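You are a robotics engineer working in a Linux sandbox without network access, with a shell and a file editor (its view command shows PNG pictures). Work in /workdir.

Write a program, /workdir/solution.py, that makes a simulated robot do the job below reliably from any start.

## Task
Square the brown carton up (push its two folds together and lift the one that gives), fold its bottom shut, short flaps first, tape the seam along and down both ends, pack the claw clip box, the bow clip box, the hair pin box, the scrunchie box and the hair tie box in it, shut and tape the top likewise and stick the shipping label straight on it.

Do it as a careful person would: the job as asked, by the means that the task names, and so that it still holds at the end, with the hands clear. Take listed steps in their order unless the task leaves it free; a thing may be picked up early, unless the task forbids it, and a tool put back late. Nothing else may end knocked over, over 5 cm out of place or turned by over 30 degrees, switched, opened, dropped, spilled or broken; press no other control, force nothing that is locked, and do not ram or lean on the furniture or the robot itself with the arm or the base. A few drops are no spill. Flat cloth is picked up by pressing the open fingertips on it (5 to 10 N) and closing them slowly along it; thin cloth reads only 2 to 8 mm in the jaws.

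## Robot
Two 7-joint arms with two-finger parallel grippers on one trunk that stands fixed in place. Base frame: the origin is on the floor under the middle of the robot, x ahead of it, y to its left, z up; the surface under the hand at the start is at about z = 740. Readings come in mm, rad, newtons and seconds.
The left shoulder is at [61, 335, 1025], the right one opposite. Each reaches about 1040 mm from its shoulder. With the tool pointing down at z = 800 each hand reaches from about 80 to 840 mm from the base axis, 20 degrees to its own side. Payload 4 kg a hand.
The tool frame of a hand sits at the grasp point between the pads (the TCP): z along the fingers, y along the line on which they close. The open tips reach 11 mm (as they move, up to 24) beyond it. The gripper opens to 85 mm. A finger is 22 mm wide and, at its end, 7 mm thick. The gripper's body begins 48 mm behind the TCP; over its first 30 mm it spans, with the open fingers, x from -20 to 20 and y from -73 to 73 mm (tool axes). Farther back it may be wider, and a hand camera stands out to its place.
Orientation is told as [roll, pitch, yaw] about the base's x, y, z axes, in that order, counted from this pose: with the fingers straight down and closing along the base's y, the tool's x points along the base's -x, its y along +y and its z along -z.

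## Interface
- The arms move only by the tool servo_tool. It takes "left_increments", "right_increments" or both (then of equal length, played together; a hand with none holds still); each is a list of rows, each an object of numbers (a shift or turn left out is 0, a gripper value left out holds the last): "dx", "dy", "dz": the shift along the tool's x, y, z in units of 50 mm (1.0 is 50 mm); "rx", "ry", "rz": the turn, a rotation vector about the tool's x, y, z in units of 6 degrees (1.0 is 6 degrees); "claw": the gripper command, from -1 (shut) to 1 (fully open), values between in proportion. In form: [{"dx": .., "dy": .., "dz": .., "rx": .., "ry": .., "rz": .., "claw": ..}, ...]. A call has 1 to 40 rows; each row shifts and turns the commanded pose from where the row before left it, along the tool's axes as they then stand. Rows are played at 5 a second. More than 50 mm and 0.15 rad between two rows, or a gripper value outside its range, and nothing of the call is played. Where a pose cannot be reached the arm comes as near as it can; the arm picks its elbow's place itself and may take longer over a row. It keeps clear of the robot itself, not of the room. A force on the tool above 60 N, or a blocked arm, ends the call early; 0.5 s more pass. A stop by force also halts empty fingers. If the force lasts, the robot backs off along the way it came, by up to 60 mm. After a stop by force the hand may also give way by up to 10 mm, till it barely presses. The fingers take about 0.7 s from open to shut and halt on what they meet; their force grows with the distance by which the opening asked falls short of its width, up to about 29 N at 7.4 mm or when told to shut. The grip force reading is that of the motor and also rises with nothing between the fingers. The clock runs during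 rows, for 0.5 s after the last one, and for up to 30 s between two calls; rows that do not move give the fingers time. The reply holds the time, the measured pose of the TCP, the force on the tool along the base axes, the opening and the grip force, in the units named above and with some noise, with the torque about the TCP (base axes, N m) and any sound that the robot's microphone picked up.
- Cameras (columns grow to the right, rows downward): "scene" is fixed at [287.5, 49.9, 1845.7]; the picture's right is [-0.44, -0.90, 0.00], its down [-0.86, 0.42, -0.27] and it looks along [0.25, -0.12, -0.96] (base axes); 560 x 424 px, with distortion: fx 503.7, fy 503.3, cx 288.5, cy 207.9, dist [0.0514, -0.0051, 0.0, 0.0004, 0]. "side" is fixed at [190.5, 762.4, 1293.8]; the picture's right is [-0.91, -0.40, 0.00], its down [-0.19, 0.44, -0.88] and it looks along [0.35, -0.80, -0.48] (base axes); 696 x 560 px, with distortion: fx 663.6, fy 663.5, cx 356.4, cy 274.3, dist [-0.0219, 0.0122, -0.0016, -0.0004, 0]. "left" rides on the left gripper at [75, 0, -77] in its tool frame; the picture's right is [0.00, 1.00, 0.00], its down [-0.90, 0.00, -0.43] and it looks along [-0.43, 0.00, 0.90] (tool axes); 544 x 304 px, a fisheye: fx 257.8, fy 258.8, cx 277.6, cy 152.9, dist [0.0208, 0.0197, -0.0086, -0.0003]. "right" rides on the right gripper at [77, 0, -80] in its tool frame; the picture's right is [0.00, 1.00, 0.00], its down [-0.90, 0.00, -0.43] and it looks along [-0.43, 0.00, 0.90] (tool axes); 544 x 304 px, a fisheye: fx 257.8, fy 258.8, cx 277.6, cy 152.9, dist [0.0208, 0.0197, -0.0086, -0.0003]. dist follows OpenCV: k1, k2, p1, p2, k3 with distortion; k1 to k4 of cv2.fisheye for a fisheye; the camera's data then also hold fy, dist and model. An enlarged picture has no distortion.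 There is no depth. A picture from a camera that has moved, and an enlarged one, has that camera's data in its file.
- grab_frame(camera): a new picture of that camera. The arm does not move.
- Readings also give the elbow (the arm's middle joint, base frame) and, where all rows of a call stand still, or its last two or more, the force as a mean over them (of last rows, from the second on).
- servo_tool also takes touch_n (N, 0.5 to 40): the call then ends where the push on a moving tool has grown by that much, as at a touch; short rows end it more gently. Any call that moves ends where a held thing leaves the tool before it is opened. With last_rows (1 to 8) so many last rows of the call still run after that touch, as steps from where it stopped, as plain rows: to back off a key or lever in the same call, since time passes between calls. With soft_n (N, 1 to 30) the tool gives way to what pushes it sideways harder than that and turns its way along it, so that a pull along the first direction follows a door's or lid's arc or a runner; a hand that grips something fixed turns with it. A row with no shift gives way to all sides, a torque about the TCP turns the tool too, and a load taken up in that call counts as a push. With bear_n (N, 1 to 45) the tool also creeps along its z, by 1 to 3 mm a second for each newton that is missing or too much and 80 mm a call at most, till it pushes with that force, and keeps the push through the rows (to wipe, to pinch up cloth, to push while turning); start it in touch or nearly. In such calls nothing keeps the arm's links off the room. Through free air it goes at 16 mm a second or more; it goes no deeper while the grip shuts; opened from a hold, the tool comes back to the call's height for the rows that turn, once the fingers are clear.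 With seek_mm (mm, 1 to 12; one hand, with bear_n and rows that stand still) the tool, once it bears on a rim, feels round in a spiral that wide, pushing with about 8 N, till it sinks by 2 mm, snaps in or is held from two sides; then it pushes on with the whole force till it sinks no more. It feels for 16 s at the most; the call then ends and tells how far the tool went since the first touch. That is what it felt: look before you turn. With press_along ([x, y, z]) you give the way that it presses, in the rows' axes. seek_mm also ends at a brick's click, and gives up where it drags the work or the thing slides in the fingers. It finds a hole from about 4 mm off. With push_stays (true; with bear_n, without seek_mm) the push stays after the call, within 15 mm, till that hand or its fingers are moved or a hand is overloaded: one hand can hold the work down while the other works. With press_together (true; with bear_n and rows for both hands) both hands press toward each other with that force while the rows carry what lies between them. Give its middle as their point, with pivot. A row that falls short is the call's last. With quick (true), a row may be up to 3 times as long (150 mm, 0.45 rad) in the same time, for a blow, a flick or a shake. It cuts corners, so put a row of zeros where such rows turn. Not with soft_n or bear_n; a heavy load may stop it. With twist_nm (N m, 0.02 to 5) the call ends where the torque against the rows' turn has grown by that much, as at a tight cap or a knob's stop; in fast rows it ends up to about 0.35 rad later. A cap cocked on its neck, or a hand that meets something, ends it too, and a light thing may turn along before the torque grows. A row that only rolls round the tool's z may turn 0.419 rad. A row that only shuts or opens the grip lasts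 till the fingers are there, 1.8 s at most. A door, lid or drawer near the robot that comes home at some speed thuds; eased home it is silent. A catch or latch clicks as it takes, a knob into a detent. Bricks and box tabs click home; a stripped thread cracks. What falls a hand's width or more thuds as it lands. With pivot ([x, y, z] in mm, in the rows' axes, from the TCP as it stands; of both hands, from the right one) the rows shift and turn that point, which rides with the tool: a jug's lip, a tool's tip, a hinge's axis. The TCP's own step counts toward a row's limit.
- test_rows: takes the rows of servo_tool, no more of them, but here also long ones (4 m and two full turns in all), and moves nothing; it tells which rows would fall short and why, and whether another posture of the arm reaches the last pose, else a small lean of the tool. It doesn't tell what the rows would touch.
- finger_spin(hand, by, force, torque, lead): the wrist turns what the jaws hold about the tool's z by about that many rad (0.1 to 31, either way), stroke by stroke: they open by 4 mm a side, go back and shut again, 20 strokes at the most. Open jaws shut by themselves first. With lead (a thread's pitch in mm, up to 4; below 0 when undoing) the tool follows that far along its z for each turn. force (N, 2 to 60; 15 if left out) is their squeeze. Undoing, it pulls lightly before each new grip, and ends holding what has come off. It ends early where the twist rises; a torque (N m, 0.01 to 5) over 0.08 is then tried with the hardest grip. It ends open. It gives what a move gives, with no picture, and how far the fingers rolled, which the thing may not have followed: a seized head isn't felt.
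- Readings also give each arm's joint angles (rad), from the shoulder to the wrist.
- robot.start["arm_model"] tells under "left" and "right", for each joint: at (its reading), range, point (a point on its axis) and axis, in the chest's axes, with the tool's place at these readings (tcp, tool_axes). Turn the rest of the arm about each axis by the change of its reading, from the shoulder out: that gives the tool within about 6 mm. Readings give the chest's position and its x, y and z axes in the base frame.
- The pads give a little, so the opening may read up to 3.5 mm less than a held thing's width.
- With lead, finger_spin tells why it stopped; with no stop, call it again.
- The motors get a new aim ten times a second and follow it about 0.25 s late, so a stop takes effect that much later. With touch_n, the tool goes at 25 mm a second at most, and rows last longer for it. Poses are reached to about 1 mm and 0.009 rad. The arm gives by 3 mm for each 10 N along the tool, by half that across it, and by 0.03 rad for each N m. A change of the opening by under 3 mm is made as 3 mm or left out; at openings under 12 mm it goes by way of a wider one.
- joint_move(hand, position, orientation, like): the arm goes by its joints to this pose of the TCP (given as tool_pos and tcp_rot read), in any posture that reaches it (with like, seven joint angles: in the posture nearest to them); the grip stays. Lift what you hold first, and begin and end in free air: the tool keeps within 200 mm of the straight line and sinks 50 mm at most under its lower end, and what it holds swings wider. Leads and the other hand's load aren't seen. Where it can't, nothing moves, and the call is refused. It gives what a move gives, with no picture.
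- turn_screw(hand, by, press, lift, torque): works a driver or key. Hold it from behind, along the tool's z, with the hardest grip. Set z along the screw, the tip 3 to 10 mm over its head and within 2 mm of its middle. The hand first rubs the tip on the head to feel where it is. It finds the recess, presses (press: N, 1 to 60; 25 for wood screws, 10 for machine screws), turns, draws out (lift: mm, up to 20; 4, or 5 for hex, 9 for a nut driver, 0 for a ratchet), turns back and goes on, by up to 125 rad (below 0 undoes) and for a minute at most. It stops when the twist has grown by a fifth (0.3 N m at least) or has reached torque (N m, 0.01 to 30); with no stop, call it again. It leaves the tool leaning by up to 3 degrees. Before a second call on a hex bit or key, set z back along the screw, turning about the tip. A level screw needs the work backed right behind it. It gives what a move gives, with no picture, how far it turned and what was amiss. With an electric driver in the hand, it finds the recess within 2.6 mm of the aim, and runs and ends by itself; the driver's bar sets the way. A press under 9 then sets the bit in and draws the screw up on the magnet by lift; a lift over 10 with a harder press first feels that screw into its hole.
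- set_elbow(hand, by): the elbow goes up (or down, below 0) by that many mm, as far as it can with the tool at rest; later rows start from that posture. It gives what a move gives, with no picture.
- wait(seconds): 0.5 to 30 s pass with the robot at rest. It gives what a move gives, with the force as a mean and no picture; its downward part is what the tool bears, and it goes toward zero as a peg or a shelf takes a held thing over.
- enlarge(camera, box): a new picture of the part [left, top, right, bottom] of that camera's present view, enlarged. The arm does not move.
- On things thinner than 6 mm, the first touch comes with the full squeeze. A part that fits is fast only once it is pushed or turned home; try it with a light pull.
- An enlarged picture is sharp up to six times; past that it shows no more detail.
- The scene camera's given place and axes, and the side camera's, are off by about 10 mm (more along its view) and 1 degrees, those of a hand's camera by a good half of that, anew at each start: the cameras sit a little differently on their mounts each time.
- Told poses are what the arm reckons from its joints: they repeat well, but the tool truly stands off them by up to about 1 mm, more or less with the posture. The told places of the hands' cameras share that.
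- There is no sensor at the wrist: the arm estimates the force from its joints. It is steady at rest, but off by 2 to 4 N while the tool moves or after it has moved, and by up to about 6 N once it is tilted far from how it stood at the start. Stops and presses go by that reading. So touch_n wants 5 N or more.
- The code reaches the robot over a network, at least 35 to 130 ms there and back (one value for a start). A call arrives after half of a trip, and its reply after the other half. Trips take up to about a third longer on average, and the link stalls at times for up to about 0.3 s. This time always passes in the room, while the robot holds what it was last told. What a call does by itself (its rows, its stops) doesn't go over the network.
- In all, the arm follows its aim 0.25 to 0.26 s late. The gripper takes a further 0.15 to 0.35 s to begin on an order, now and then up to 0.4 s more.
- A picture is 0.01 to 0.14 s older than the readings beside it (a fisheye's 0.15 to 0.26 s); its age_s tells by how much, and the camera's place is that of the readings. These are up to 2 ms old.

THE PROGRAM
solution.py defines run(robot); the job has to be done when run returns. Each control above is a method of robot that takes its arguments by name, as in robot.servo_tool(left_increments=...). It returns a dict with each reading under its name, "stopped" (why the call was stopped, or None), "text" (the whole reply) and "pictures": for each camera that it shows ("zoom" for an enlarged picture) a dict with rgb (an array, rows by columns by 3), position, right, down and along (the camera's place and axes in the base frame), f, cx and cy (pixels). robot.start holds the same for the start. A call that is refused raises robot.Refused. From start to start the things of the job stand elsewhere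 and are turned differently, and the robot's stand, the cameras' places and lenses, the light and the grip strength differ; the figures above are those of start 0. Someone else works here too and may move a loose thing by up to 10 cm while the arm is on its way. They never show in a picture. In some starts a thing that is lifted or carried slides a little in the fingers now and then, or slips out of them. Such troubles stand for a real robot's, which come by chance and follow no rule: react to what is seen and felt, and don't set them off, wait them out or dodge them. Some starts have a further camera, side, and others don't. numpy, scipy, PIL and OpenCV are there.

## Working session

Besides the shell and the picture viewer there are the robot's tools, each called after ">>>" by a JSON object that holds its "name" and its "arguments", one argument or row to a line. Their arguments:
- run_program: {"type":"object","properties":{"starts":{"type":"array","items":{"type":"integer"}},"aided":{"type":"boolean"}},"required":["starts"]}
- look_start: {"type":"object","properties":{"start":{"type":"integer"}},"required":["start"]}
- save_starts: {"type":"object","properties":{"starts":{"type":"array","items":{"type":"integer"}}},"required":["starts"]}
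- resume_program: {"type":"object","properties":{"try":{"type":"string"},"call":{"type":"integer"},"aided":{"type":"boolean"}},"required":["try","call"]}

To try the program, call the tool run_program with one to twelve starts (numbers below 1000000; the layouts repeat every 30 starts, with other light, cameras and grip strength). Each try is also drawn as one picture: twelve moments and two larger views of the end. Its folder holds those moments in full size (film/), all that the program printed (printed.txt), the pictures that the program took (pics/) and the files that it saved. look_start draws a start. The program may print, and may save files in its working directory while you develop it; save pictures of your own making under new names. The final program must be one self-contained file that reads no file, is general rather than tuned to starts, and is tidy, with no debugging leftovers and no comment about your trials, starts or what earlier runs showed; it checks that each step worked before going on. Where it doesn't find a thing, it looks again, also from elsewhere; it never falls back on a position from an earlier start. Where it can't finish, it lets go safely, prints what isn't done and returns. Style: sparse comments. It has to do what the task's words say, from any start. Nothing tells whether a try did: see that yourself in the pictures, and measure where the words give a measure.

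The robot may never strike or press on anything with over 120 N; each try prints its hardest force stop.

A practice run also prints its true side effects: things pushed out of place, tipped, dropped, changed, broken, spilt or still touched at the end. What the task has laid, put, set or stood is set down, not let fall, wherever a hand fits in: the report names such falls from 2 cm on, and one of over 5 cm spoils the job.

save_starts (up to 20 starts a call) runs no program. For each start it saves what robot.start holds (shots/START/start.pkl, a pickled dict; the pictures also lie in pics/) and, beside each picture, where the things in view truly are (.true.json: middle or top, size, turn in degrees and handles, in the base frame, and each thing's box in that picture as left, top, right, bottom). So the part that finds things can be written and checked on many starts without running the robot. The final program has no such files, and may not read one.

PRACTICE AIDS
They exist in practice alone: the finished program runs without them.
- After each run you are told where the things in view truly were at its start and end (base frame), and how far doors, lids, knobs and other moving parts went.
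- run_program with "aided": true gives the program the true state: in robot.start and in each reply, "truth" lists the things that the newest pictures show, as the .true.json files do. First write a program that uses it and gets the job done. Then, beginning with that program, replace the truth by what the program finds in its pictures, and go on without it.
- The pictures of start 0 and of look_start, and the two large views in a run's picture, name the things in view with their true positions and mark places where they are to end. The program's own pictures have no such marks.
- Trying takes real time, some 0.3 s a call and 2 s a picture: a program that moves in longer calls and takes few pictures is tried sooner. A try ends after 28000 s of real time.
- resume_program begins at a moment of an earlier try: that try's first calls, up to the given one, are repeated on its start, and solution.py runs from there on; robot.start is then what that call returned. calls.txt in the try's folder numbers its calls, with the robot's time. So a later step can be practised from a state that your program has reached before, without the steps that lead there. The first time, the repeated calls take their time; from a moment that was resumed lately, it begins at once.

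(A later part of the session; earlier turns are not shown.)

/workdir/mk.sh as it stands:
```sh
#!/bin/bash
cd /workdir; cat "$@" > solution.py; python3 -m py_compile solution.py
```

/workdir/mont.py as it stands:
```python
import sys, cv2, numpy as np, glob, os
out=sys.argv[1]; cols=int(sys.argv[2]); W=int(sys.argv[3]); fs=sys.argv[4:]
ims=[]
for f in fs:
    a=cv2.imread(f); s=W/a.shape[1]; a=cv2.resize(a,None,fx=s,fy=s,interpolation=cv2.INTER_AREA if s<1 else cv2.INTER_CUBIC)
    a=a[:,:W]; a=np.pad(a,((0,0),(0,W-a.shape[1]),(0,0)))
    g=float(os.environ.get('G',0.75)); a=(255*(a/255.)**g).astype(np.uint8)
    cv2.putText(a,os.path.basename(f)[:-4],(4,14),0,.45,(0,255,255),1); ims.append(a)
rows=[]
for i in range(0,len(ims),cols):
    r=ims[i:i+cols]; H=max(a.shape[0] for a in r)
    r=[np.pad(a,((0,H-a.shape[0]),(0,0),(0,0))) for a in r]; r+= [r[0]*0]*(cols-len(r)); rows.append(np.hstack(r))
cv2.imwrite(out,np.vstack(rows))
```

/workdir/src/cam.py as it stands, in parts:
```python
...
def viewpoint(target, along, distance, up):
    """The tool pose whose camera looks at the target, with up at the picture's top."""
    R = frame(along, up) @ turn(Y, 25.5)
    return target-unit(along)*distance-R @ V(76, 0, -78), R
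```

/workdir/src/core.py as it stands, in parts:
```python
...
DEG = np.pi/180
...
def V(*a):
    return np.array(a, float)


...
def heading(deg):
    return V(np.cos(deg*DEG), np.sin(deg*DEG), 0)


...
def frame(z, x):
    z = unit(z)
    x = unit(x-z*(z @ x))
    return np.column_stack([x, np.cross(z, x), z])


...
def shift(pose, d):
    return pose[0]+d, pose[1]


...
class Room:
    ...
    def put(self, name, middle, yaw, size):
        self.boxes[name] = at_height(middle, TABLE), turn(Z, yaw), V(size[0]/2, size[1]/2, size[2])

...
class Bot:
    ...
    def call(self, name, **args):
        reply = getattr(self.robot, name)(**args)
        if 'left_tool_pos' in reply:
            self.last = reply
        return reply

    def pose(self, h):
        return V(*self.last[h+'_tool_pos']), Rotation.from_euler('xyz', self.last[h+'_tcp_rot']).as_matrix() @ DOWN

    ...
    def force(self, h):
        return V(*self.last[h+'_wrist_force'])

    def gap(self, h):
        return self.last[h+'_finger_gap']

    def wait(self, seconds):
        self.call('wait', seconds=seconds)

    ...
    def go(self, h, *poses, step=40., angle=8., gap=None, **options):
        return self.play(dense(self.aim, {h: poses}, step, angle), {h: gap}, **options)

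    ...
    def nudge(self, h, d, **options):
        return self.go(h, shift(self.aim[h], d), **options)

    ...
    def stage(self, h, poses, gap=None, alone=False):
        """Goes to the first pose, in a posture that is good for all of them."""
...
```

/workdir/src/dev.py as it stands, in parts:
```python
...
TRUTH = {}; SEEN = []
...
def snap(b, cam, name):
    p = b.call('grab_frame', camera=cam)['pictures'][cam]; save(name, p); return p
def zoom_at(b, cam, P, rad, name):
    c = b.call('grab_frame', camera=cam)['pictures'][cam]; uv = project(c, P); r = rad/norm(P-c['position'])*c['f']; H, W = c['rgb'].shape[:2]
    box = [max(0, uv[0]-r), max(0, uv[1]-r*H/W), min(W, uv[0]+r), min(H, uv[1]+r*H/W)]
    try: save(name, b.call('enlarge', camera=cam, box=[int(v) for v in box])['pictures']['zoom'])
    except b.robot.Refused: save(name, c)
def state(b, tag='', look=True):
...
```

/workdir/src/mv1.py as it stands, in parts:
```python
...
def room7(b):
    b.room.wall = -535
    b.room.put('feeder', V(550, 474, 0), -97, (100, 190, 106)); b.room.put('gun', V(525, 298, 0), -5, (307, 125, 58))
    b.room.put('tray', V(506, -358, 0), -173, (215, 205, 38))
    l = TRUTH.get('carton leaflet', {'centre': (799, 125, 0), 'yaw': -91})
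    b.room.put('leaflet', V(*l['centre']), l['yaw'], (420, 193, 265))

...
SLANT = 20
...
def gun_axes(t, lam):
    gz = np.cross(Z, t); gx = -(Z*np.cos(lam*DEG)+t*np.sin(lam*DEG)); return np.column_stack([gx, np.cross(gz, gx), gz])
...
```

>>> {"name": "resume_program", "arguments": {
  "try": "026_start7",
  "call": 186,
  "aided": true
}}

```text
start 7: the program ran to its end; ended at 397 s after 70 calls; force stops 0; side effects: ct carton back bottom is still touched; ct gun is still touched; picture: runs/027_start7/film.png
truly, at the start (base frame, mm): brown carton middle [469.0, 49.0, 742.0], turned -96.0 degrees; claw clip box middle [562.0, -418.0, 761.0], turned -171.0 degrees; brown carton inside top [430.0, 54.0, 818.0], turned -96.0 degrees; bow clip box middle [464.0, -428.0, 757.0], turned -176.0 degrees; hair pin box middle [557.0, -350.0, 754.0], turned -175.0 degrees; scrunchie box middle [446.0, -326.0, 761.0], turned -169.0 degrees; hair tie box middle [548.0, -287.0, 758.0], turned -172.0 degrees; shipping label middle [531.0, 478.0, 815.0], turned -97.0 degrees; white order tray middle [506.0, -358.0, 747.0], turned -173.0 degrees; brown carton left wall middle [472.0, 79.0, 748.0], turned to 2.0 degrees (shut 90.0, open 0.0); brown carton left bottom flap middle [393.0, 88.0, 748.0], turned to 0.0 degrees (shut 90.0, open 0.0); brown carton front bottom flap middle [386.0, 59.0, 742.0], turned to 0.0 degrees (shut 90.0, open 0.0); brown carton left top flap middle [552.0, 70.0, 748.0], turned to 0.0 degrees (shut 90.0, open 0.0); brown carton front top flap middle [552.0, 40.0, 742.0], turned to 0.0 degrees (shut 90.0, open 0.0); brown carton back wall middle [452.0, -100.0, 751.0], turned to 178.0 degrees (shut 90.0, open 0.0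); brown carton back bottom flap middle [369.0, -90.0, 751.0], turned to 0.0 degrees (shut 90.0, open 0.0)
truly, at the end (base frame, mm): brown carton middle [440.0, 37.0, 861.0], turned -134.0 degrees; claw clip box middle [562.0, -418.0, 761.0], turned -171.0 degrees; brown carton inside top [495.0, -16.0, 901.0], turned -134.0 degrees; bow clip box middle [464.0, -428.0, 757.0], turned -176.0 degrees; hair pin box middle [557.0, -350.0, 754.0], turned -175.0 degrees; scrunchie box middle [446.0, -326.0, 761.0], turned -169.0 degrees; hair tie box middle [548.0, -287.0, 758.0], turned -172.0 degrees; shipping label middle [531.0, 478.0, 815.0], turned -97.0 degrees; brown carton back bottom flap middle [524.0, -42.0, 907.0], turned to 90.3 degrees (shut 90.0, open 0.0); blue tape gun middle [606.0, 93.0, 1009.0], turned -132.0 degrees; brown carton back wall middle [551.0, -69.0, 861.0], turned to 89.8 degrees (shut 90.0, open 0.0); brown carton left bottom flap middle [543.0, 34.0, 903.0], turned to 90.0 degrees (shut 90.0, open 0.0); brown carton right bottom flap middle [448.0, -65.0, 903.0], turned to 90.0 degrees (shut 90.0, open 0.0); brown carton front bottom flap middle [468.0, 11.0, 907.0], turned to 90.3 degrees (shut 90.0, open 0.0); brown carton left wall middle [570.0, 61.0, 861.0], turned to 90.2 degrees (shut 90.0, open 0.0); brown carton right wall middle [422.0, -93.0, 861.0], turned to 90.2 degrees (shut 90.0, open 0.0)
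truly, parts that move: brown carton left wall turns from 90 (shut) to 0 (open) degrees: 2 at the start, 2 to 90.2 on the way, 90.2 at the end; brown carton left bottom flap turns from 90 (shut) to 0 (open) degrees: 0 at the start, 0 to 90 on the way, 90 at the end; brown carton front bottom flap turns from 90 (shut) to 0 (open) degrees: 0 at the start, 0 to 90.3 on the way, 90.3 at the end; brown carton left top flap turns from 90 (shut) to 0 (open) degrees: 0 at the start, 0 to 0 on the way, -0 at the end; brown carton front top flap turns from 90 (shut) to 0 (open) degrees: 0 at the start, 0 to 0 on the way, 0 at the end; brown carton back wall turns from 90 (shut) to 0 (open) degrees: 178 at the start, 89.8 to 178 on the way, 89.8 at the end; brown carton back bottom flap turns from 90 (shut) to 0 (open) degrees: 0 at the start, 0 to 90.3 on the way, 90.3 at the end; brown carton right bottom flap turns from 90 (shut) to 0 (open) degrees: 89.7 at the start, 89.7 to 90 on the way, 90 at the end
 t=314 l[-1,-2,-2] r[1,-3,8] bbf=90 bw=90 fbf=90 lbf=90 lw=90 rbf=90 rw=90 | c[441,40,861] y-135 t90
near rol [-129.6    1.6  -44.6] FL [ 0.3 -2.7 -3.3] T -0.46 FR [-1.5 -2.8  7.9] gap 22.1 car [0. 0.] [89.7, 90.0]
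-124 rol [-123.6    1.   -44.1] FL [-2.1 -1.8 -2.5] T -0.53 FR [-1.4 -2.8  7.9] gap 22.1 car [0. 0.] [89.7, 90.0]
-118 rol [-122.1   -0.1  -44.6] FL [-5.4 -0.4 -4.1] T -0.02 FR [-0.3 -2.5  6.8] gap 22.1 car [ 0.7 -0.7] [89.7, 90.0]
-112 rol [-119.2    0.3  -45.6] FL [-4.7 -1.4 -2.2] T 0.33 FR [ 0.9 -2.5  6.6] gap 22.1 car [ 1.4 -0. ] [89.7, 90.0]
edge rol [-118.     0.5   -0.8] FL [-4.9  0.4 -3. ] T 0.33 FR [ 1.7 -2.3  6.5] gap 22.3 car [ 1.4 -0. ] [89.6, 89.9]
over rol [-98.1   0.1  20.8] FL [ 0.1 -1.6 -2.4] T -0.47 FR [ 1.2 -2.2  6.6] gap 22.1 car [ 1.4 -0. ] [89.6, 89.9]
down rol [-98.9  -1.8  15.2] FL [-3.5 -2.3  6.8] T -0.69 FR [ 1.2 -2.2  5.8] gap 22.1 car [ 1.4 -0. ] [90.2, 90.3]
half rol [-44.   -2.3  15.2] FL [-1.3  0.4  6.3] T -0.69 FR [ 1.1 -2.1  5.9] gap 22.1 car [ 1.4 -0. ] [90.2, 90.3]
lifted rol [-43.9  -3.1  15.2] FL [-1.5  0.1  6.2] T -0.69 FR [-0.6 -0.3 -1.1] gap 22.1 car [ 2.1 -0.7] [90.2, 90.3]
held rol [-43.5  -3.5  15.2] FL [-1.3 -2.3  4.8] T -0.72 FR [-0.8 -4.   6.7] gap 22.1 car [ 1.4 -1.4] [90.2, 90.3]
end rol [94.6 -0.4 13.7] FL [-1.3 -1.6  3.2] T -0.08 FR [-0.8 -4.6  6.8] gap 22.3 car [ 1.4 -1.4] [90.3, 90.3]
round rol [122.1  -0.8  -7.2] FL [ 3.6 -0.6 -2.2] T -1.15 FR [-1.3 -4.7  7. ] gap 22.1 car [ 1.4 -1.4] [90.3, 90.3]
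low rol [121.1  -1.  -49.4] FL [-1.2 -2.2 -3. ] T -1.22 FR [-1.2 -4.6  7.1] gap 22.1 car [ 0.7 -0.7] [90.3, 90.3]
['heard: snap']
lam 40 rol [121.4  -1.  -48.8] FL [ 3.8  0.3 -3.1] T -1.18 FR [-1.3 -4.5  7.1] gap 22.1 car [-0.  -1.4] [90.3, 90.3]
[]
lam 32 rol [122.7  -1.2 -48.1] FL [ 3.4 -1.1 -1.9] T -1.26 FR [-1.6 -4.5  7.2] gap 22.1 car [-0.  -1.4] [90.3, 90.3]
[]
lam 26 rol [124.3  -1.5 -45.2] FL [ 4.1 -1.3  0.4] T -1.15 FR [-2.3 -4.2  7.1] gap 22.3 car [-1.4 -1.4] [90.3, 90.3]
[]
lam 20 rol [127.5  -1.2 -43.1] FL [ 4.8 -0.7  3.1] T -1.34 FR [-2.4 -4.2  7.1] gap 22.3 car [-1.4 -1.4] [90.3, 90.3]
[]
lam 14 rol [128.8  -2.3 -40.1] FL [ 7.4 -2.   7.8] T -1.32 FR [-2.4 -4.4  7. ] gap 22.8 car [-1.4 -1.4] [90.3, 90.3]
[]
off rol [151.7  -1.7 -47.1] FL [-0.8  0.4 -1.5] T -0.67 FR [-2.  -4.4  7.1] gap 22.1 car [-1.4 -1.4] [90.3, 90.3]
```

```bash
cd /workdir/runs/027_start7 && python3 ../../mont.py ../../tmp/m.png 3 500 s0.png z0.png z32.png z20.png z3.png
```

```text
(no output)
```

View /workdir/tmp/m.png

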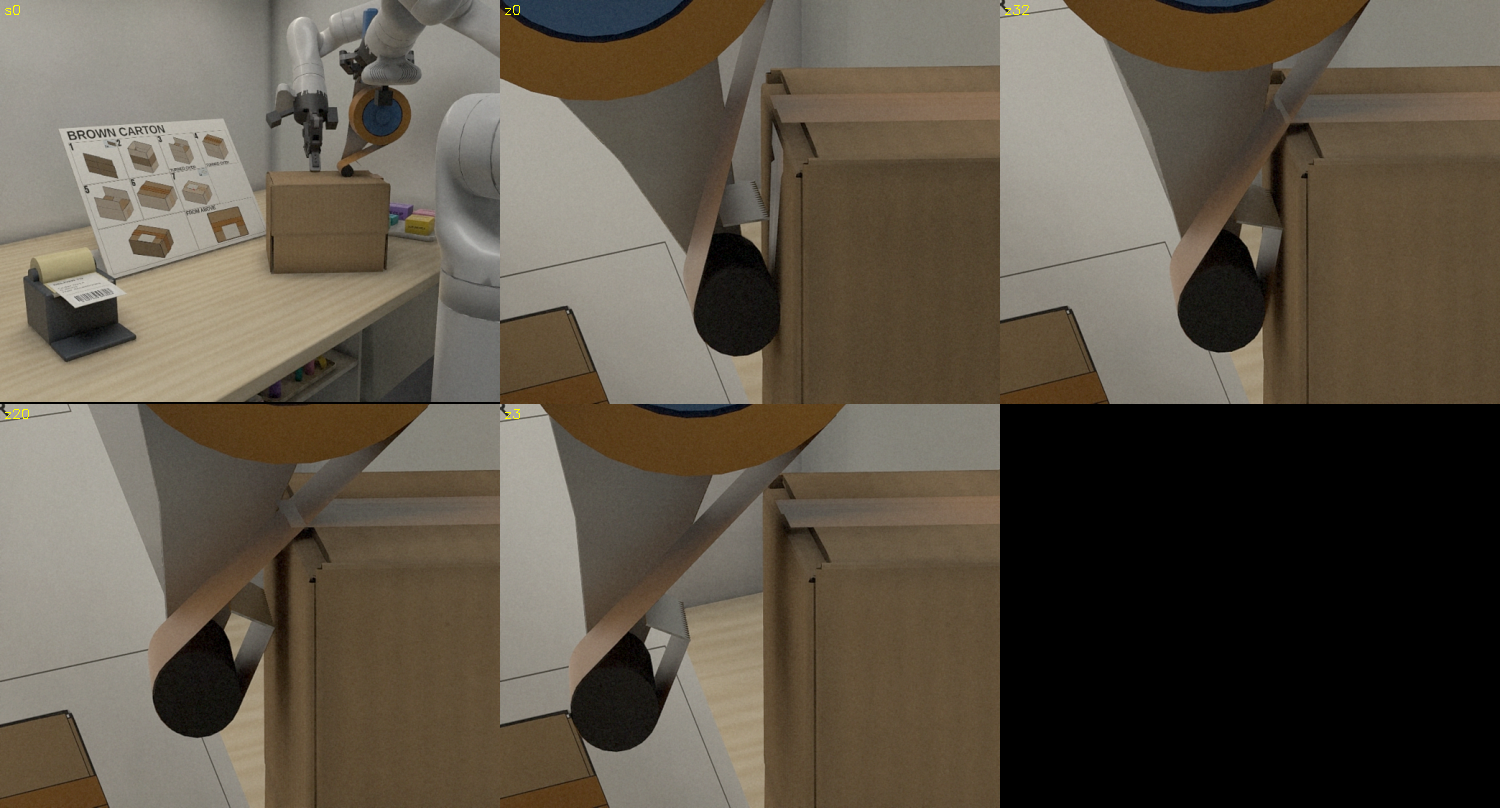

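```bash
cd /workdir && sed -n '225,240p' runs/027_start7/calls.txt; cat > exp/e16.py <<'EOF'
def gun_pose(roller, G):
    gx, gy, gz = G.T; s = SLANT*DEG
    return roller+G @ V(-178.5, 30, 3), frame(gx*np.sin(s)-gz*np.cos(s), gx)
def run(robot):
    b = Bot(robot); state(b); room7(b); b.aim['right'] = shift(b.aim['right'], -4*Z)
    t = heading(45); g = np.cross(Z, t); c = V(495, -14.5, 909)
    P = lambda a, z, lam: gun_pose(c+z*Z+t*a, gun_axes(t, lam))
    b.aim['left'] = P(117, -48, 50)
    def st(tag):
        b.wait(.6); b.call('grab_frame', camera='scene'); k = V(*TRUTH['brown carton inside']['top'])-c
        A = np.array([t, g, Z]); p, R = b.pose('left'); p0, R0 = gun_pose(V(0, 0, 0), np.eye(3))
        print(tag, 'rol', A @ (p-R @ R0.T @ p0-c), 'FL', A @ b.force('left'), 'T %.2f' % (g @ b.last['left_ft_torque']), 'FR', A @ b.force('right'), 'gap', b.gap('left'), 'car', (A @ k)[:2])
    sound = lambda: print([l for l in b.last['text'].split('\n') if 'heard' in l.lower()])
    b.go('left', P(117, -72, 50), step=4); sound(); st('low'); zoom_at(b, 'side', c+115*t-35*Z, 80, 'z0')
    for lam in (46, 42, 38, 34):
        b.go('left', P(117, -72, lam), step=4, angle=2); sound()
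    b.go('left', P(150, -72, 34), step=4); sound(); st('off'); zoom_at(b, 'side', c+115*t-35*Z, 80, 'z1')
    b.go('left', P(150, 60, 20), step=20); b.go('left', shift(P(100, 60, 0), V(-50, 250, 0)))
    b.nudge('right', 60*Z-20*g, step=10); state(b, 'free')
    b.room.put('carton', c, 45, (220, 160, 170))
    b.stage('right', [viewpoint(c-108*t-30*Z, t-.8*Z, 220, Z)], 85); snap(b, 'right', 'r0')
    b.stage('right', [viewpoint(c+20*t, -Z, 260, X)], 85); snap(b, 'right', 'r1')
    zoom_at(b, 'scene', c, 160, 'z2'); zoom_at(b, 'side', c, 160, 'z3')
EOF
./mk.sh src/core.py src/cam.py src/dev.py src/mv1.py exp/e16.py
```

```text
225 370.4 s servo_tool
226 371.6 s wait
227 371.7 s grab_frame
228 374.7 s servo_tool
229 375.9 s wait
230 376.2 s grab_frame
231 376.2 s grab_frame
232 376.4 s enlarge
233 378.6 s servo_tool
234 379.8 s wait
235 379.9 s grab_frame
236 381.9 s servo_tool
237 383.0 s wait
238 383.1 s grab_frame
239 383.2 s grab_frame
240 383.3 s enlarge
```

>>> {"name": "resume_program", "arguments": {
  "try": "027_start7",
  "call": 230,
  "aided": true
}}

```text
start 7: the program crashed; ended at 402 s after 23 calls; force stops 0; side effects: ct gun is still touched; picture: runs/028_start7/film.png
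truly, at the start (base frame, mm): brown carton middle [469.0, 49.0, 742.0], turned -96.0 degrees; claw clip box middle [562.0, -418.0, 761.0], turned -171.0 degrees; brown carton inside top [430.0, 54.0, 818.0], turned -96.0 degrees; bow clip box middle [464.0, -428.0, 757.0], turned -176.0 degrees; hair pin box middle [557.0, -350.0, 754.0], turned -175.0 degrees; scrunchie box middle [446.0, -326.0, 761.0], turned -169.0 degrees; hair tie box middle [548.0, -287.0, 758.0], turned -172.0 degrees; shipping label middle [531.0, 478.0, 815.0], turned -97.0 degrees; white order tray middle [506.0, -358.0, 747.0], turned -173.0 degrees; brown carton left wall middle [472.0, 79.0, 748.0], turned to 2.0 degrees (shut 90.0, open 0.0); brown carton left bottom flap middle [393.0, 88.0, 748.0], turned to 0.0 degrees (shut 90.0, open 0.0); brown carton front bottom flap middle [386.0, 59.0, 742.0], turned to 0.0 degrees (shut 90.0, open 0.0); brown carton left top flap middle [552.0, 70.0, 748.0], turned to 0.0 degrees (shut 90.0, open 0.0); brown carton front top flap middle [552.0, 40.0, 742.0], turned to 0.0 degrees (shut 90.0, open 0.0); brown carton back wall middle [452.0, -100.0, 751.0], turned to 178.0 degrees (shut 90.0, open 0.0); brown carton back bottom flap middle [369.0, -90.0, 751.0], turned to 0.0 degrees (shut 90.0, open 0.0)
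truly, at the end (base frame, mm): brown carton middle [441.0, 37.0, 861.0], turned -135.0 degrees; claw clip box middle [562.0, -418.0, 761.0], turned -171.0 degrees; brown carton inside top [496.0, -16.0, 901.0], turned -135.0 degrees; bow clip box middle [464.0, -428.0, 757.0], turned -176.0 degrees; hair pin box middle [557.0, -350.0, 754.0], turned -175.0 degrees; scrunchie box middle [446.0, -326.0, 761.0], turned -169.0 degrees; hair tie box middle [548.0, -287.0, 758.0], turned -172.0 degrees; shipping label middle [531.0, 478.0, 815.0], turned -97.0 degrees; blue tape gun middle [485.0, 272.0, 1112.0], turned 31.0 degrees; brown carton right bottom flap middle [448.0, -65.0, 903.0], turned to 89.7 degrees (shut 90.0, open 0.0); brown carton right wall middle [421.0, -92.0, 861.0], turned to 90.2 degrees (shut 90.0, open 0.0); brown carton back bottom flap middle [524.0, -43.0, 907.0], turned to 89.9 degrees (shut 90.0, open 0.0); brown carton front bottom flap middle [469.0, 11.0, 907.0], turned to 90.0 degrees (shut 90.0, open 0.0); brown carton right top flap middle [421.0, -92.0, 782.0], turned to 0.1 degrees (shut 90.0, open 0.0); brown carton back wall middle [551.0, -70.0, 861.0], turned to 89.8 degrees (shut 90.0, open 0.0); brown carton left bottom flap middle [545.0, 32.0, 903.0], turned to 89.7 degrees (shut 90.0, open 0.0)
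truly, parts that move: brown carton left wall turns from 90 (shut) to 0 (open) degrees: 2 at the start, 2 to 90.2 on the way, 90.2 at the end; brown carton left bottom flap turns from 90 (shut) to 0 (open) degrees: 0 at the start, 0 to 89.7 on the way, 89.7 at the end; brown carton front bottom flap turns from 90 (shut) to 0 (open) degrees: 0 at the start, 0 to 90.1 on the way, 90 at the end; brown carton left top flap turns from 90 (shut) to 0 (open) degrees: 0 at the start, 0 to 0 on the way, 0 at the end; brown carton front top flap turns from 90 (shut) to 0 (open) degrees: 0 at the start, 0 to 0 on the way, 0 at the end; brown carton back wall turns from 90 (shut) to 0 (open) degrees: 178 at the start, 89.8 to 178 on the way, 89.8 at the end; brown carton back bottom flap turns from 90 (shut) to 0 (open) degrees: 0 at the start, 0 to 90 on the way, 89.9 at the end; brown carton right bottom flap turns from 90 (shut) to 0 (open) degrees: 89.7 at the start, 89.7 to 89.7 on the way, 89.7 at the end
 t=376 l[3,-1,-2] r[2,-4,6] bbf=90 bw=90 fbf=90 lbf=90 lw=90 rbf=90 rw=90 | c[444,40,861] y-136 t90
[]
low rol [120.6  -0.9 -72.3] FL [ 1.5 -0.5 -2.3] T -0.93 FR [-1.1 -3.8  6.2] gap 22.1 car [ 1.8 -2.5]
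[]
[]
[]
[]
[]
off rol [150.5  -1.  -70.6] FL [-2.1 -0.6 -1.4] T -0.77 FR [-3.4 -3.4  6.8] gap 22.1 car [-1.1 -2.5]
free t=395 l[-1,-3,-4] r[2,-2,-2] bbf=90 bw=90 fbf=90 lbf=90 lw=90 rbf=90 rw=90 | c[441,37,861] y-135 t90
    set_elbow right t=396 [0.09, 0.95, -0.36, 0.77, -0.26, 1.73, 0.44]
    set_elbow right t=401 [-0.31, 0.31, -0.38, 2.25, -1.27, 0.63, 1.84]
Traceback (most recent call last):
  File "solution.py", line 466, in run
    b.stage('right', [viewpoint(c-108*t-30*Z, t-.8*Z, 220, Z)], 85); snap(b, 'right', 'r0')
    ~~~~~~~^^^^^^^^^^^^^^^^^^^^^^^^^^^^^^^^^^^^^^^^^^^^^^^^^^^^^^^^
  File "solution.py", line 357, in _dev_stage
    m = _stage(self, h, poses, *a, **k)
  File "solution.py", line 296, in stage
    self.go(h, poses[0], gap=gap)
    ~~~~~~~^^^^^^^^^^^^^^^^^^^^^^
  File "solution.py", line 231, in go
    return self.play(dense(self.aim, {h: poses}, step, angle), {h: gap}, **options)
           ~~~~~~~~~^^^^^^^^^^^^^^^^^^^^^^^^^^^^^^^^^^^^^^^^^^^^^^^^^^^^^^^^^^^^^^^
  File "solution.py", line 227, in play
    raise Failed(trouble)
<run_path>.Failed: right hand out of reach, approached as far as the arm can: row 2 (row 2: joint 4 at its end (1 is at the shoulder); short by 12.0 mm and 0.07 rad)
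```

```bash
cd /workdir/runs/028_start7 && ls pics film; python3 ../../mont.py ../../tmp/m.png 2 650 z0.png z1.png $(ls film/*.png | tail -2)
```

```text
film:
00_314s.png
01_331s.png
02_351s.png
03_351s.png
04_370s.png
05_376s.png
06_376s.png
07_379s.png
08_389s.png
09_389s.png
10_395s.png
11_402s.png

pics:
275_scene.json
275_scene.png
276_scene.json
276_scene.png
279_scene.json
279_scene.png
280_side.json
280_side.png
281_zoom.json
281_zoom.png
288_scene.json
288_scene.png
289_side.json
289_side.png
290_zoom.json
290_zoom.png
294_scene.json
294_scene.png
```

View /workdir/tmp/m.png

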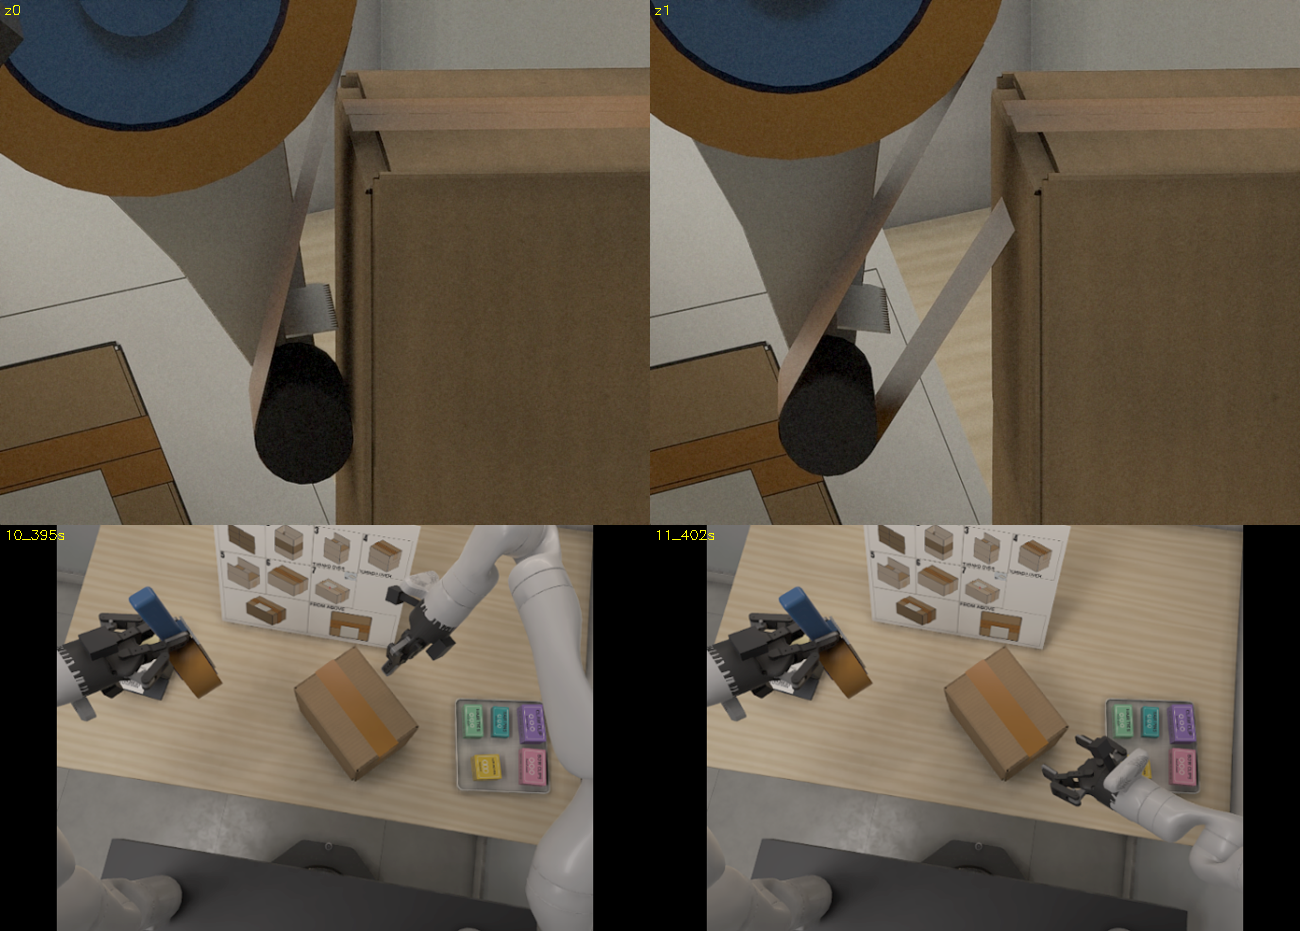

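```bash
cd /workdir && tail -1 runs/027_start7/calls.txt; cat > exp/e17.py <<'EOF'
def gun_pose(roller, G):
    gx, gy, gz = G.T; s = SLANT*DEG
    return roller+G @ V(-178.5, 30, 3), frame(gx*np.sin(s)-gz*np.cos(s), gx)
def run(robot):
    b = Bot(robot); room7(b); b.aim['right'] = shift(b.aim['right'], -4*Z)
    t = heading(45); g = np.cross(Z, t); c = V(495, -14.5, 909)
    P = lambda a, z, lam: gun_pose(c+z*Z+t*a, gun_axes(t, lam))
    b.go('left', P(150, 60, 20), step=20); b.go('left', shift(P(100, 60, 0), V(-50, 300, 0)))
    b.nudge('right', 60*Z-20*g, step=10)
    b.room.put('carton', c, 45, (220, 160, 170))
    b.stage('right', [(c+130*t+55*Z, frame(-Z, t))], 85); snap(b, 'right', 'r0')
    b.stage('right', [(c+90*Z, frame(-Z, t))], 85); snap(b, 'right', 'r1')
    b.stage('right', [(c-130*t+55*Z, frame(-Z, -t))], 85); snap(b, 'right', 'r2')
    zoom_at(b, 'scene', c, 200, 'z2')
EOF
./mk.sh src/core.py src/cam.py src/dev.py src/mv1.py exp/e17.py
```

```text
256 396.9 s enlarge
```

>>> {"name": "resume_program", "arguments": {
  "try": "027_start7",
  "call": 256,
  "aided": true
}}

```text
start 7: the program ran to its end; ended at 411 s after 11 calls; force stops 0; side effects: ct gun is still touched; picture: runs/029_start7/film.png
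truly, at the start (base frame, mm): brown carton middle [469.0, 49.0, 742.0], turned -96.0 degrees; claw clip box middle [562.0, -418.0, 761.0], turned -171.0 degrees; brown carton inside top [430.0, 54.0, 818.0], turned -96.0 degrees; bow clip box middle [464.0, -428.0, 757.0], turned -176.0 degrees; hair pin box middle [557.0, -350.0, 754.0], turned -175.0 degrees; scrunchie box middle [446.0, -326.0, 761.0], turned -169.0 degrees; hair tie box middle [548.0, -287.0, 758.0], turned -172.0 degrees; shipping label middle [531.0, 478.0, 815.0], turned -97.0 degrees; white order tray middle [506.0, -358.0, 747.0], turned -173.0 degrees; brown carton left wall middle [472.0, 79.0, 748.0], turned to 2.0 degrees (shut 90.0, open 0.0); brown carton left bottom flap middle [393.0, 88.0, 748.0], turned to 0.0 degrees (shut 90.0, open 0.0); brown carton front bottom flap middle [386.0, 59.0, 742.0], turned to 0.0 degrees (shut 90.0, open 0.0); brown carton left top flap middle [552.0, 70.0, 748.0], turned to 0.0 degrees (shut 90.0, open 0.0); brown carton front top flap middle [552.0, 40.0, 742.0], turned to 0.0 degrees (shut 90.0, open 0.0); brown carton back wall middle [452.0, -100.0, 751.0], turned to 178.0 degrees (shut 90.0, open 0.0); brown carton back bottom flap middle [369.0, -90.0, 751.0], turned to 0.0 degrees (shut 90.0, open 0.0)
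truly, at the end (base frame, mm): brown carton middle [442.0, 38.0, 861.0], turned -135.0 degrees; claw clip box middle [562.0, -418.0, 761.0], turned -171.0 degrees; brown carton inside top [497.0, -16.0, 901.0], turned -135.0 degrees; bow clip box middle [464.0, -428.0, 757.0], turned -176.0 degrees; hair pin box middle [557.0, -350.0, 754.0], turned -175.0 degrees; scrunchie box middle [446.0, -326.0, 761.0], turned -169.0 degrees; hair tie box middle [548.0, -287.0, 758.0], turned -172.0 degrees; shipping label middle [531.0, 478.0, 815.0], turned -97.0 degrees; blue tape gun middle [483.0, 321.0, 1108.0], turned -41.0 degrees; brown carton right bottom flap middle [448.0, -64.0, 903.0], turned to 89.7 degrees (shut 90.0, open 0.0); brown carton right wall middle [422.0, -92.0, 861.0], turned to 90.2 degrees (shut 90.0, open 0.0); brown carton front bottom flap middle [469.0, 11.0, 907.0], turned to 90.0 degrees (shut 90.0, open 0.0); brown carton back bottom flap middle [525.0, -43.0, 907.0], turned to 89.9 degrees (shut 90.0, open 0.0); brown carton back wall middle [552.0, -70.0, 861.0], turned to 89.8 degrees (shut 90.0, open 0.0); brown carton right top flap middle [421.0, -91.0, 782.0], turned to 0.1 degrees (shut 90.0, open 0.0); brown carton left bottom flap middle [546.0, 33.0, 903.0], turned to 89.7 degrees (shut 90.0, open 0.0)
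truly, parts that move: brown carton left wall turns from 90 (shut) to 0 (open) degrees: 2 at the start, 2 to 90.2 on the way, 90.2 at the end; brown carton left bottom flap turns from 90 (shut) to 0 (open) degrees: 0 at the start, 0 to 89.7 on the way, 89.7 at the end; brown carton front bottom flap turns from 90 (shut) to 0 (open) degrees: 0 at the start, 0 to 90 on the way, 90 at the end; brown carton left top flap turns from 90 (shut) to 0 (open) degrees: 0 at the start, 0 to 0 on the way, -0 at the end; brown carton front top flap turns from 90 (shut) to 0 (open) degrees: 0 at the start, 0 to 0 on the way, 0 at the end; brown carton back wall turns from 90 (shut) to 0 (open) degrees: 178 at the start, 89.8 to 178 on the way, 89.8 at the end; brown carton back bottom flap turns from 90 (shut) to 0 (open) degrees: 0 at the start, 0 to 89.9 on the way, 89.9 at the end; brown carton right bottom flap turns from 90 (shut) to 0 (open) degrees: 89.7 at the start, 89.7 to 89.7 on the way, 89.7 at the end
```

```bash
cd /workdir/runs/029_start7 && python3 ../../mont.py ../../tmp/m.png 2 700 r0.png r1.png r2.png z2.png
```

```text
(no output)
```

View /workdir/tmp/m.png

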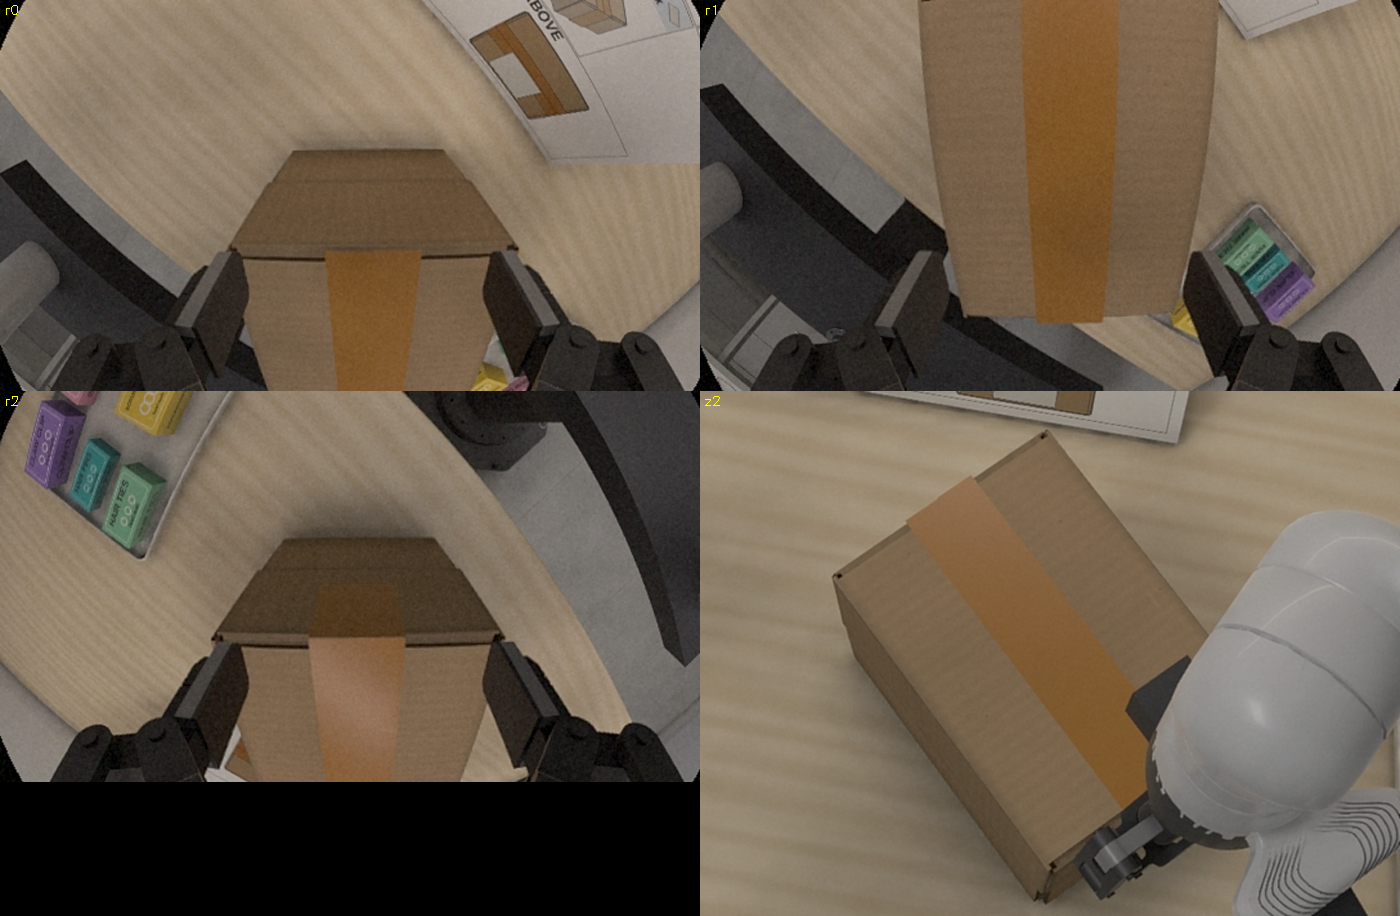

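```bash
cd /workdir && tail -12 runs/028_start7/calls.txt; cat > exp/e18.py <<'EOF'
def run(robot):
    b = Bot(robot); room7(b)
    t = heading(45); g = np.cross(Z, t); c = V(495, -14.5, 909)
    b.room.put('carton', c, 45, (220, 160, 170))
    b.stage('right', [(c+130*t+55*Z, frame(-Z, t))], 85); snap(b, 'right', 'r0'); zoom_at(b, 'right', c+108*t-20*Z, 60, 'z0')
    snap(b, 'side', 's0'); snap(b, 'left', 'l0')
EOF
./mk.sh src/core.py src/cam.py src/dev.py src/mv1.py exp/e18.py
```

```text
242 388.6 s wait
243 388.7 s grab_frame
244 388.8 s grab_frame
245 388.9 s enlarge
246 391.1 s servo_tool
247 392.9 s servo_tool
248 394.9 s servo_tool
249 395.0 s grab_frame
250 396.1 s set_elbow
251 398.7 s servo_tool
252 400.7 s set_elbow
253 402.4 s servo_tool
```

>>> {"name": "resume_program", "arguments": {
  "try": "028_start7",
  "call": 249,
  "aided": true
}}

```text
start 7: the program ran to its end; ended at 397 s after 6 calls; force stops 0; side effects: ct gun is still touched; picture: runs/030_start7/film.png
truly, at the start (base frame, mm): brown carton middle [469.0, 49.0, 742.0], turned -96.0 degrees; claw clip box middle [562.0, -418.0, 761.0], turned -171.0 degrees; brown carton inside top [430.0, 54.0, 818.0], turned -96.0 degrees; bow clip box middle [464.0, -428.0, 757.0], turned -176.0 degrees; hair pin box middle [557.0, -350.0, 754.0], turned -175.0 degrees; scrunchie box middle [446.0, -326.0, 761.0], turned -169.0 degrees; hair tie box middle [548.0, -287.0, 758.0], turned -172.0 degrees; shipping label middle [531.0, 478.0, 815.0], turned -97.0 degrees; white order tray middle [506.0, -358.0, 747.0], turned -173.0 degrees; brown carton left wall middle [472.0, 79.0, 748.0], turned to 2.0 degrees (shut 90.0, open 0.0); brown carton left bottom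 flap middle [393.0, 88.0, 748.0], turned to 0.0 degrees (shut 90.0, open 0.0); brown carton front bottom flap middle [386.0, 59.0, 742.0], turned to 0.0 degrees (shut 90.0, open 0.0); brown carton left top flap middle [552.0, 70.0, 748.0], turned to 0.0 degrees (shut 90.0, open 0.0); brown carton front top flap middle [552.0, 40.0, 742.0], turned to 0.0 degrees (shut 90.0, open 0.0); brown carton back wall middle [452.0, -100.0, 751.0], turned to 178.0 degrees (shut 90.0, open 0.0); brown carton back bottom flap middle [369.0, -90.0, 751.0], turned to 0.0 degrees (shut 90.0, open 0.0)
truly, at the end (base frame, mm): brown carton middle [441.0, 37.0, 861.0], turned -135.0 degrees; claw clip box middle [562.0, -418.0, 761.0], turned -171.0 degrees; brown carton inside top [496.0, -16.0, 901.0], turned -135.0 degrees; bow clip box middle [464.0, -428.0, 757.0], turned -176.0 degrees; hair pin box middle [557.0, -350.0, 754.0], turned -175.0 degrees; scrunchie box middle [446.0, -326.0, 761.0], turned -169.0 degrees; hair tie box middle [548.0, -287.0, 758.0], turned -172.0 degrees; shipping label middle [531.0, 478.0, 815.0], turned -97.0 degrees; blue tape gun middle [487.0, 271.0, 1109.0], turned -40.0 degrees; brown carton left bottom flap middle [545.0, 32.0, 903.0], turned to 89.7 degrees (shut 90.0, open 0.0); brown carton left wall middle [571.0, 60.0, 861.0], turned to 90.2 degrees (shut 90.0, open 0.0); brown carton front bottom flap middle [469.0, 11.0, 907.0], turned to 90.0 degrees (shut 90.0, open 0.0); brown carton back bottom flap middle [524.0, -43.0, 907.0], turned to 89.9 degrees (shut 90.0, open 0.0); brown carton back wall middle [551.0, -70.0, 861.0], turned to 89.8 degrees (shut 90.0, open 0.0); brown carton left top flap middle [571.0, 60.0, 782.0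], turned to -0.0 degrees (shut 90.0, open 0.0); brown carton right bottom flap middle [448.0, -65.0, 903.0], turned to 89.7 degrees (shut 90.0, open 0.0)
truly, parts that move: brown carton left wall turns from 90 (shut) to 0 (open) degrees: 2 at the start, 2 to 90.2 on the way, 90.2 at the end; brown carton left bottom flap turns from 90 (shut) to 0 (open) degrees: 0 at the start, 0 to 89.7 on the way, 89.7 at the end; brown carton front bottom flap turns from 90 (shut) to 0 (open) degrees: 0 at the start, 0 to 90 on the way, 90 at the end; brown carton left top flap turns from 90 (shut) to 0 (open) degrees: 0 at the start, 0 to 0 on the way, -0 at the end; brown carton front top flap turns from 90 (shut) to 0 (open) degrees: 0 at the start, 0 to 0 on the way, 0 at the end; brown carton back wall turns from 90 (shut) to 0 (open) degrees: 178 at the start, 89.8 to 178 on the way, 89.8 at the end; brown carton back bottom flap turns from 90 (shut) to 0 (open) degrees: 0 at the start, 0 to 89.9 on the way, 89.9 at the end; brown carton right bottom flap turns from 90 (shut) to 0 (open) degrees: 89.7 at the start, 89.7 to 89.7 on the way, 89.7 at the end
```

```bash
cd /workdir/runs/030_start7 && python3 ../../mont.py ../../tmp/m.png 2 700 r0.png z0.png s0.png l0.png
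```

```text
(no output)
```

View /workdir/tmp/m.png

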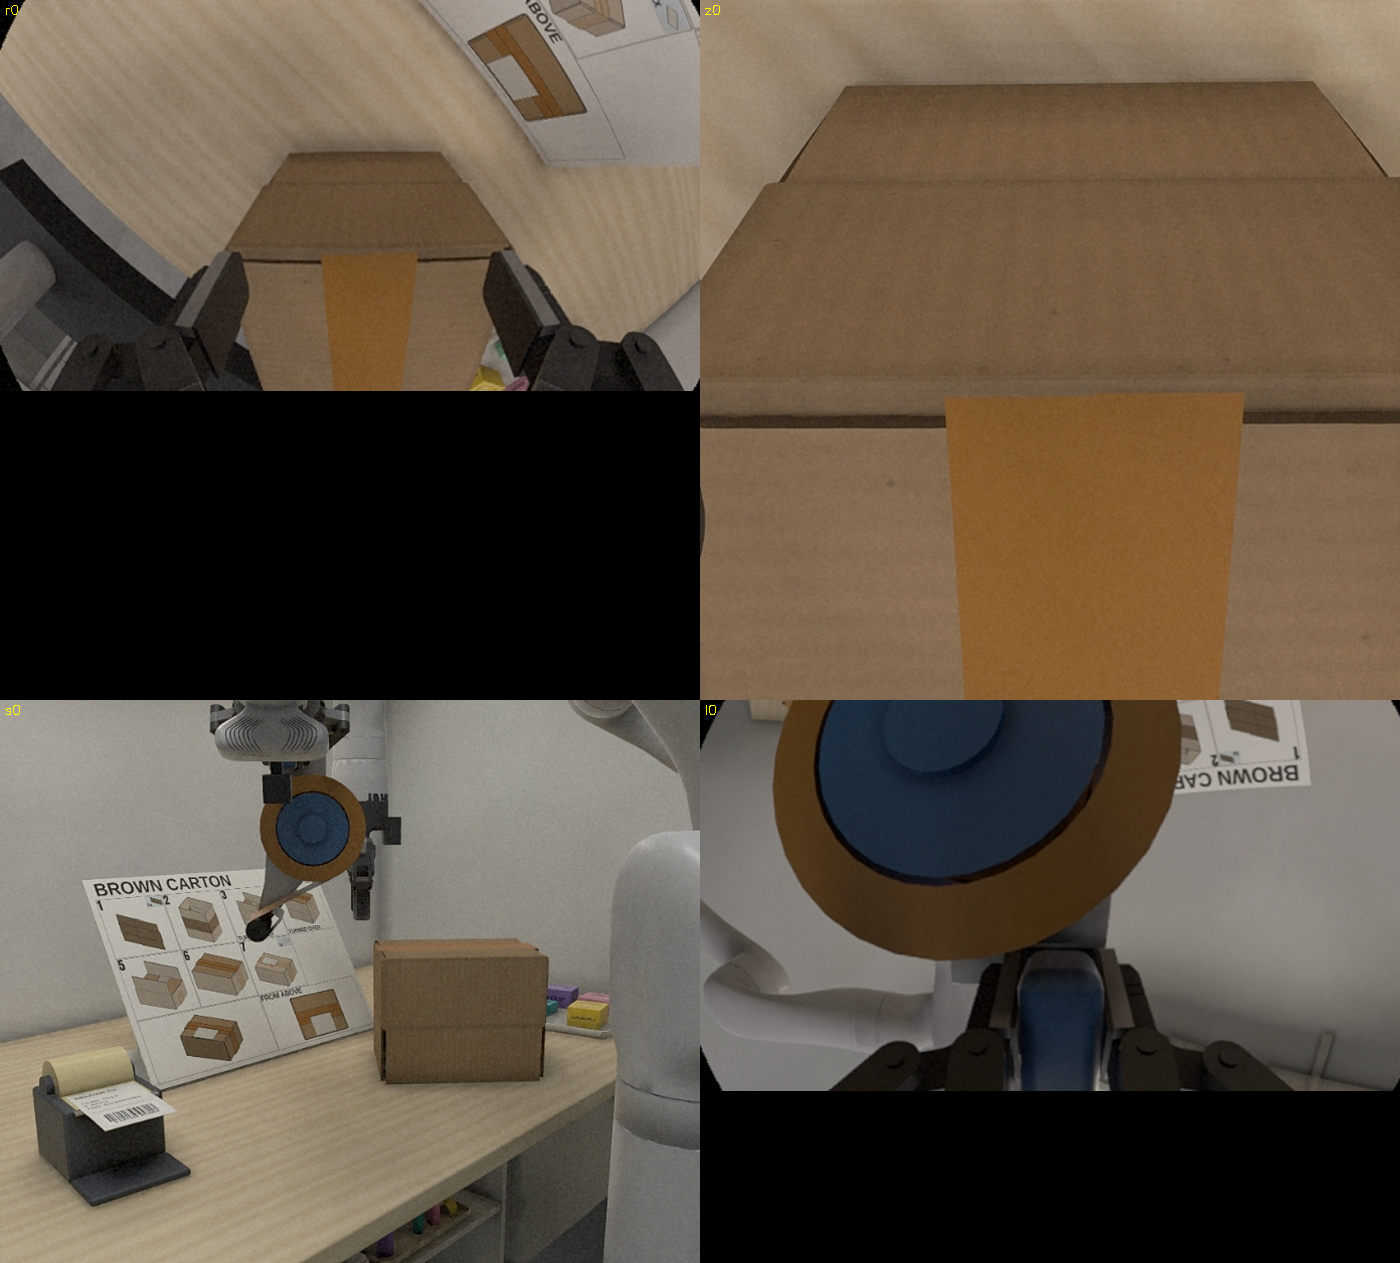

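```bash
cd /workdir && cat > exp/e19.py <<'EOF'
def gun_pose(roller, G):
    gx, gy, gz = G.T; s = SLANT*DEG
    return roller+G @ V(-181, 30, 3), frame(gx*np.sin(s)-gz*np.cos(s), gx)
def run(robot):
    b = Bot(robot); room7(b); b.aim['right'] = shift(b.aim['right'], -4*Z)
    t = heading(45); g = np.cross(Z, t); c = V(495, -14.5, 909)
    P = lambda a, z, lam: gun_pose(c+z*Z+t*a, gun_axes(t, lam))
    b.aim['left'] = shift(b.aim['left'], -3.7*Z)
    n = [0]
    def st(tag):
        heard = [l for l in b.last['text'].split('\n') if 'heard' in l.lower()]
        b.wait(.6); zoom_at(b, 'side', c+115*t-30*Z, 70, 'z%d' % n[0]); n[0] += 1; k = V(*TRUTH['brown carton inside']['top'])-c
        A = np.array([t, g, Z]); p, R = b.pose('left'); p0, R0 = gun_pose(V(0, 0, 0), np.eye(3))
        print(n[0]-1, tag, 'rol', A @ (p-R @ R0.T @ p0-c), 'FL', A @ b.force('left'), 'T %.2f' % (g @ b.last['left_ft_torque']), 'FR', A @ b.force('right'), 'gap', b.gap('left'), 'car', (A @ k)[:2], heard)
    st('start')
    b.go('left', P(106, 8, 50), P(115, 3, 55), P(114, -8, 58), step=3); st('round')
    b.go('left', P(114, -20, 58), step=3); st(-20)
    b.go('left', P(114, -35, 58), step=3); st(-35)
    b.go('left', P(135, -35, 58), step=3); st('away')
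    b.go('left', P(114, -35, 58), P(114, -55, 58), step=3); st(-55)
    b.go('left', P(135, -55, 58), step=3); st('away')
    b.go('left', P(114, -55, 58), P(114, -72, 58), step=3); st(-72)
    b.go('left', P(135, -72, 58), step=3); st('away')
EOF
./mk.sh src/core.py src/cam.py src/dev.py src/mv1.py exp/e19.py; sed -n '220,226p' runs/027_start7/calls.txt
```

```text
220 352.2 s grab_frame
221 360.8 s servo_tool
222 364.2 s servo_tool
223 365.4 s wait
224 365.5 s grab_frame
225 370.4 s servo_tool
226 371.6 s wait
```

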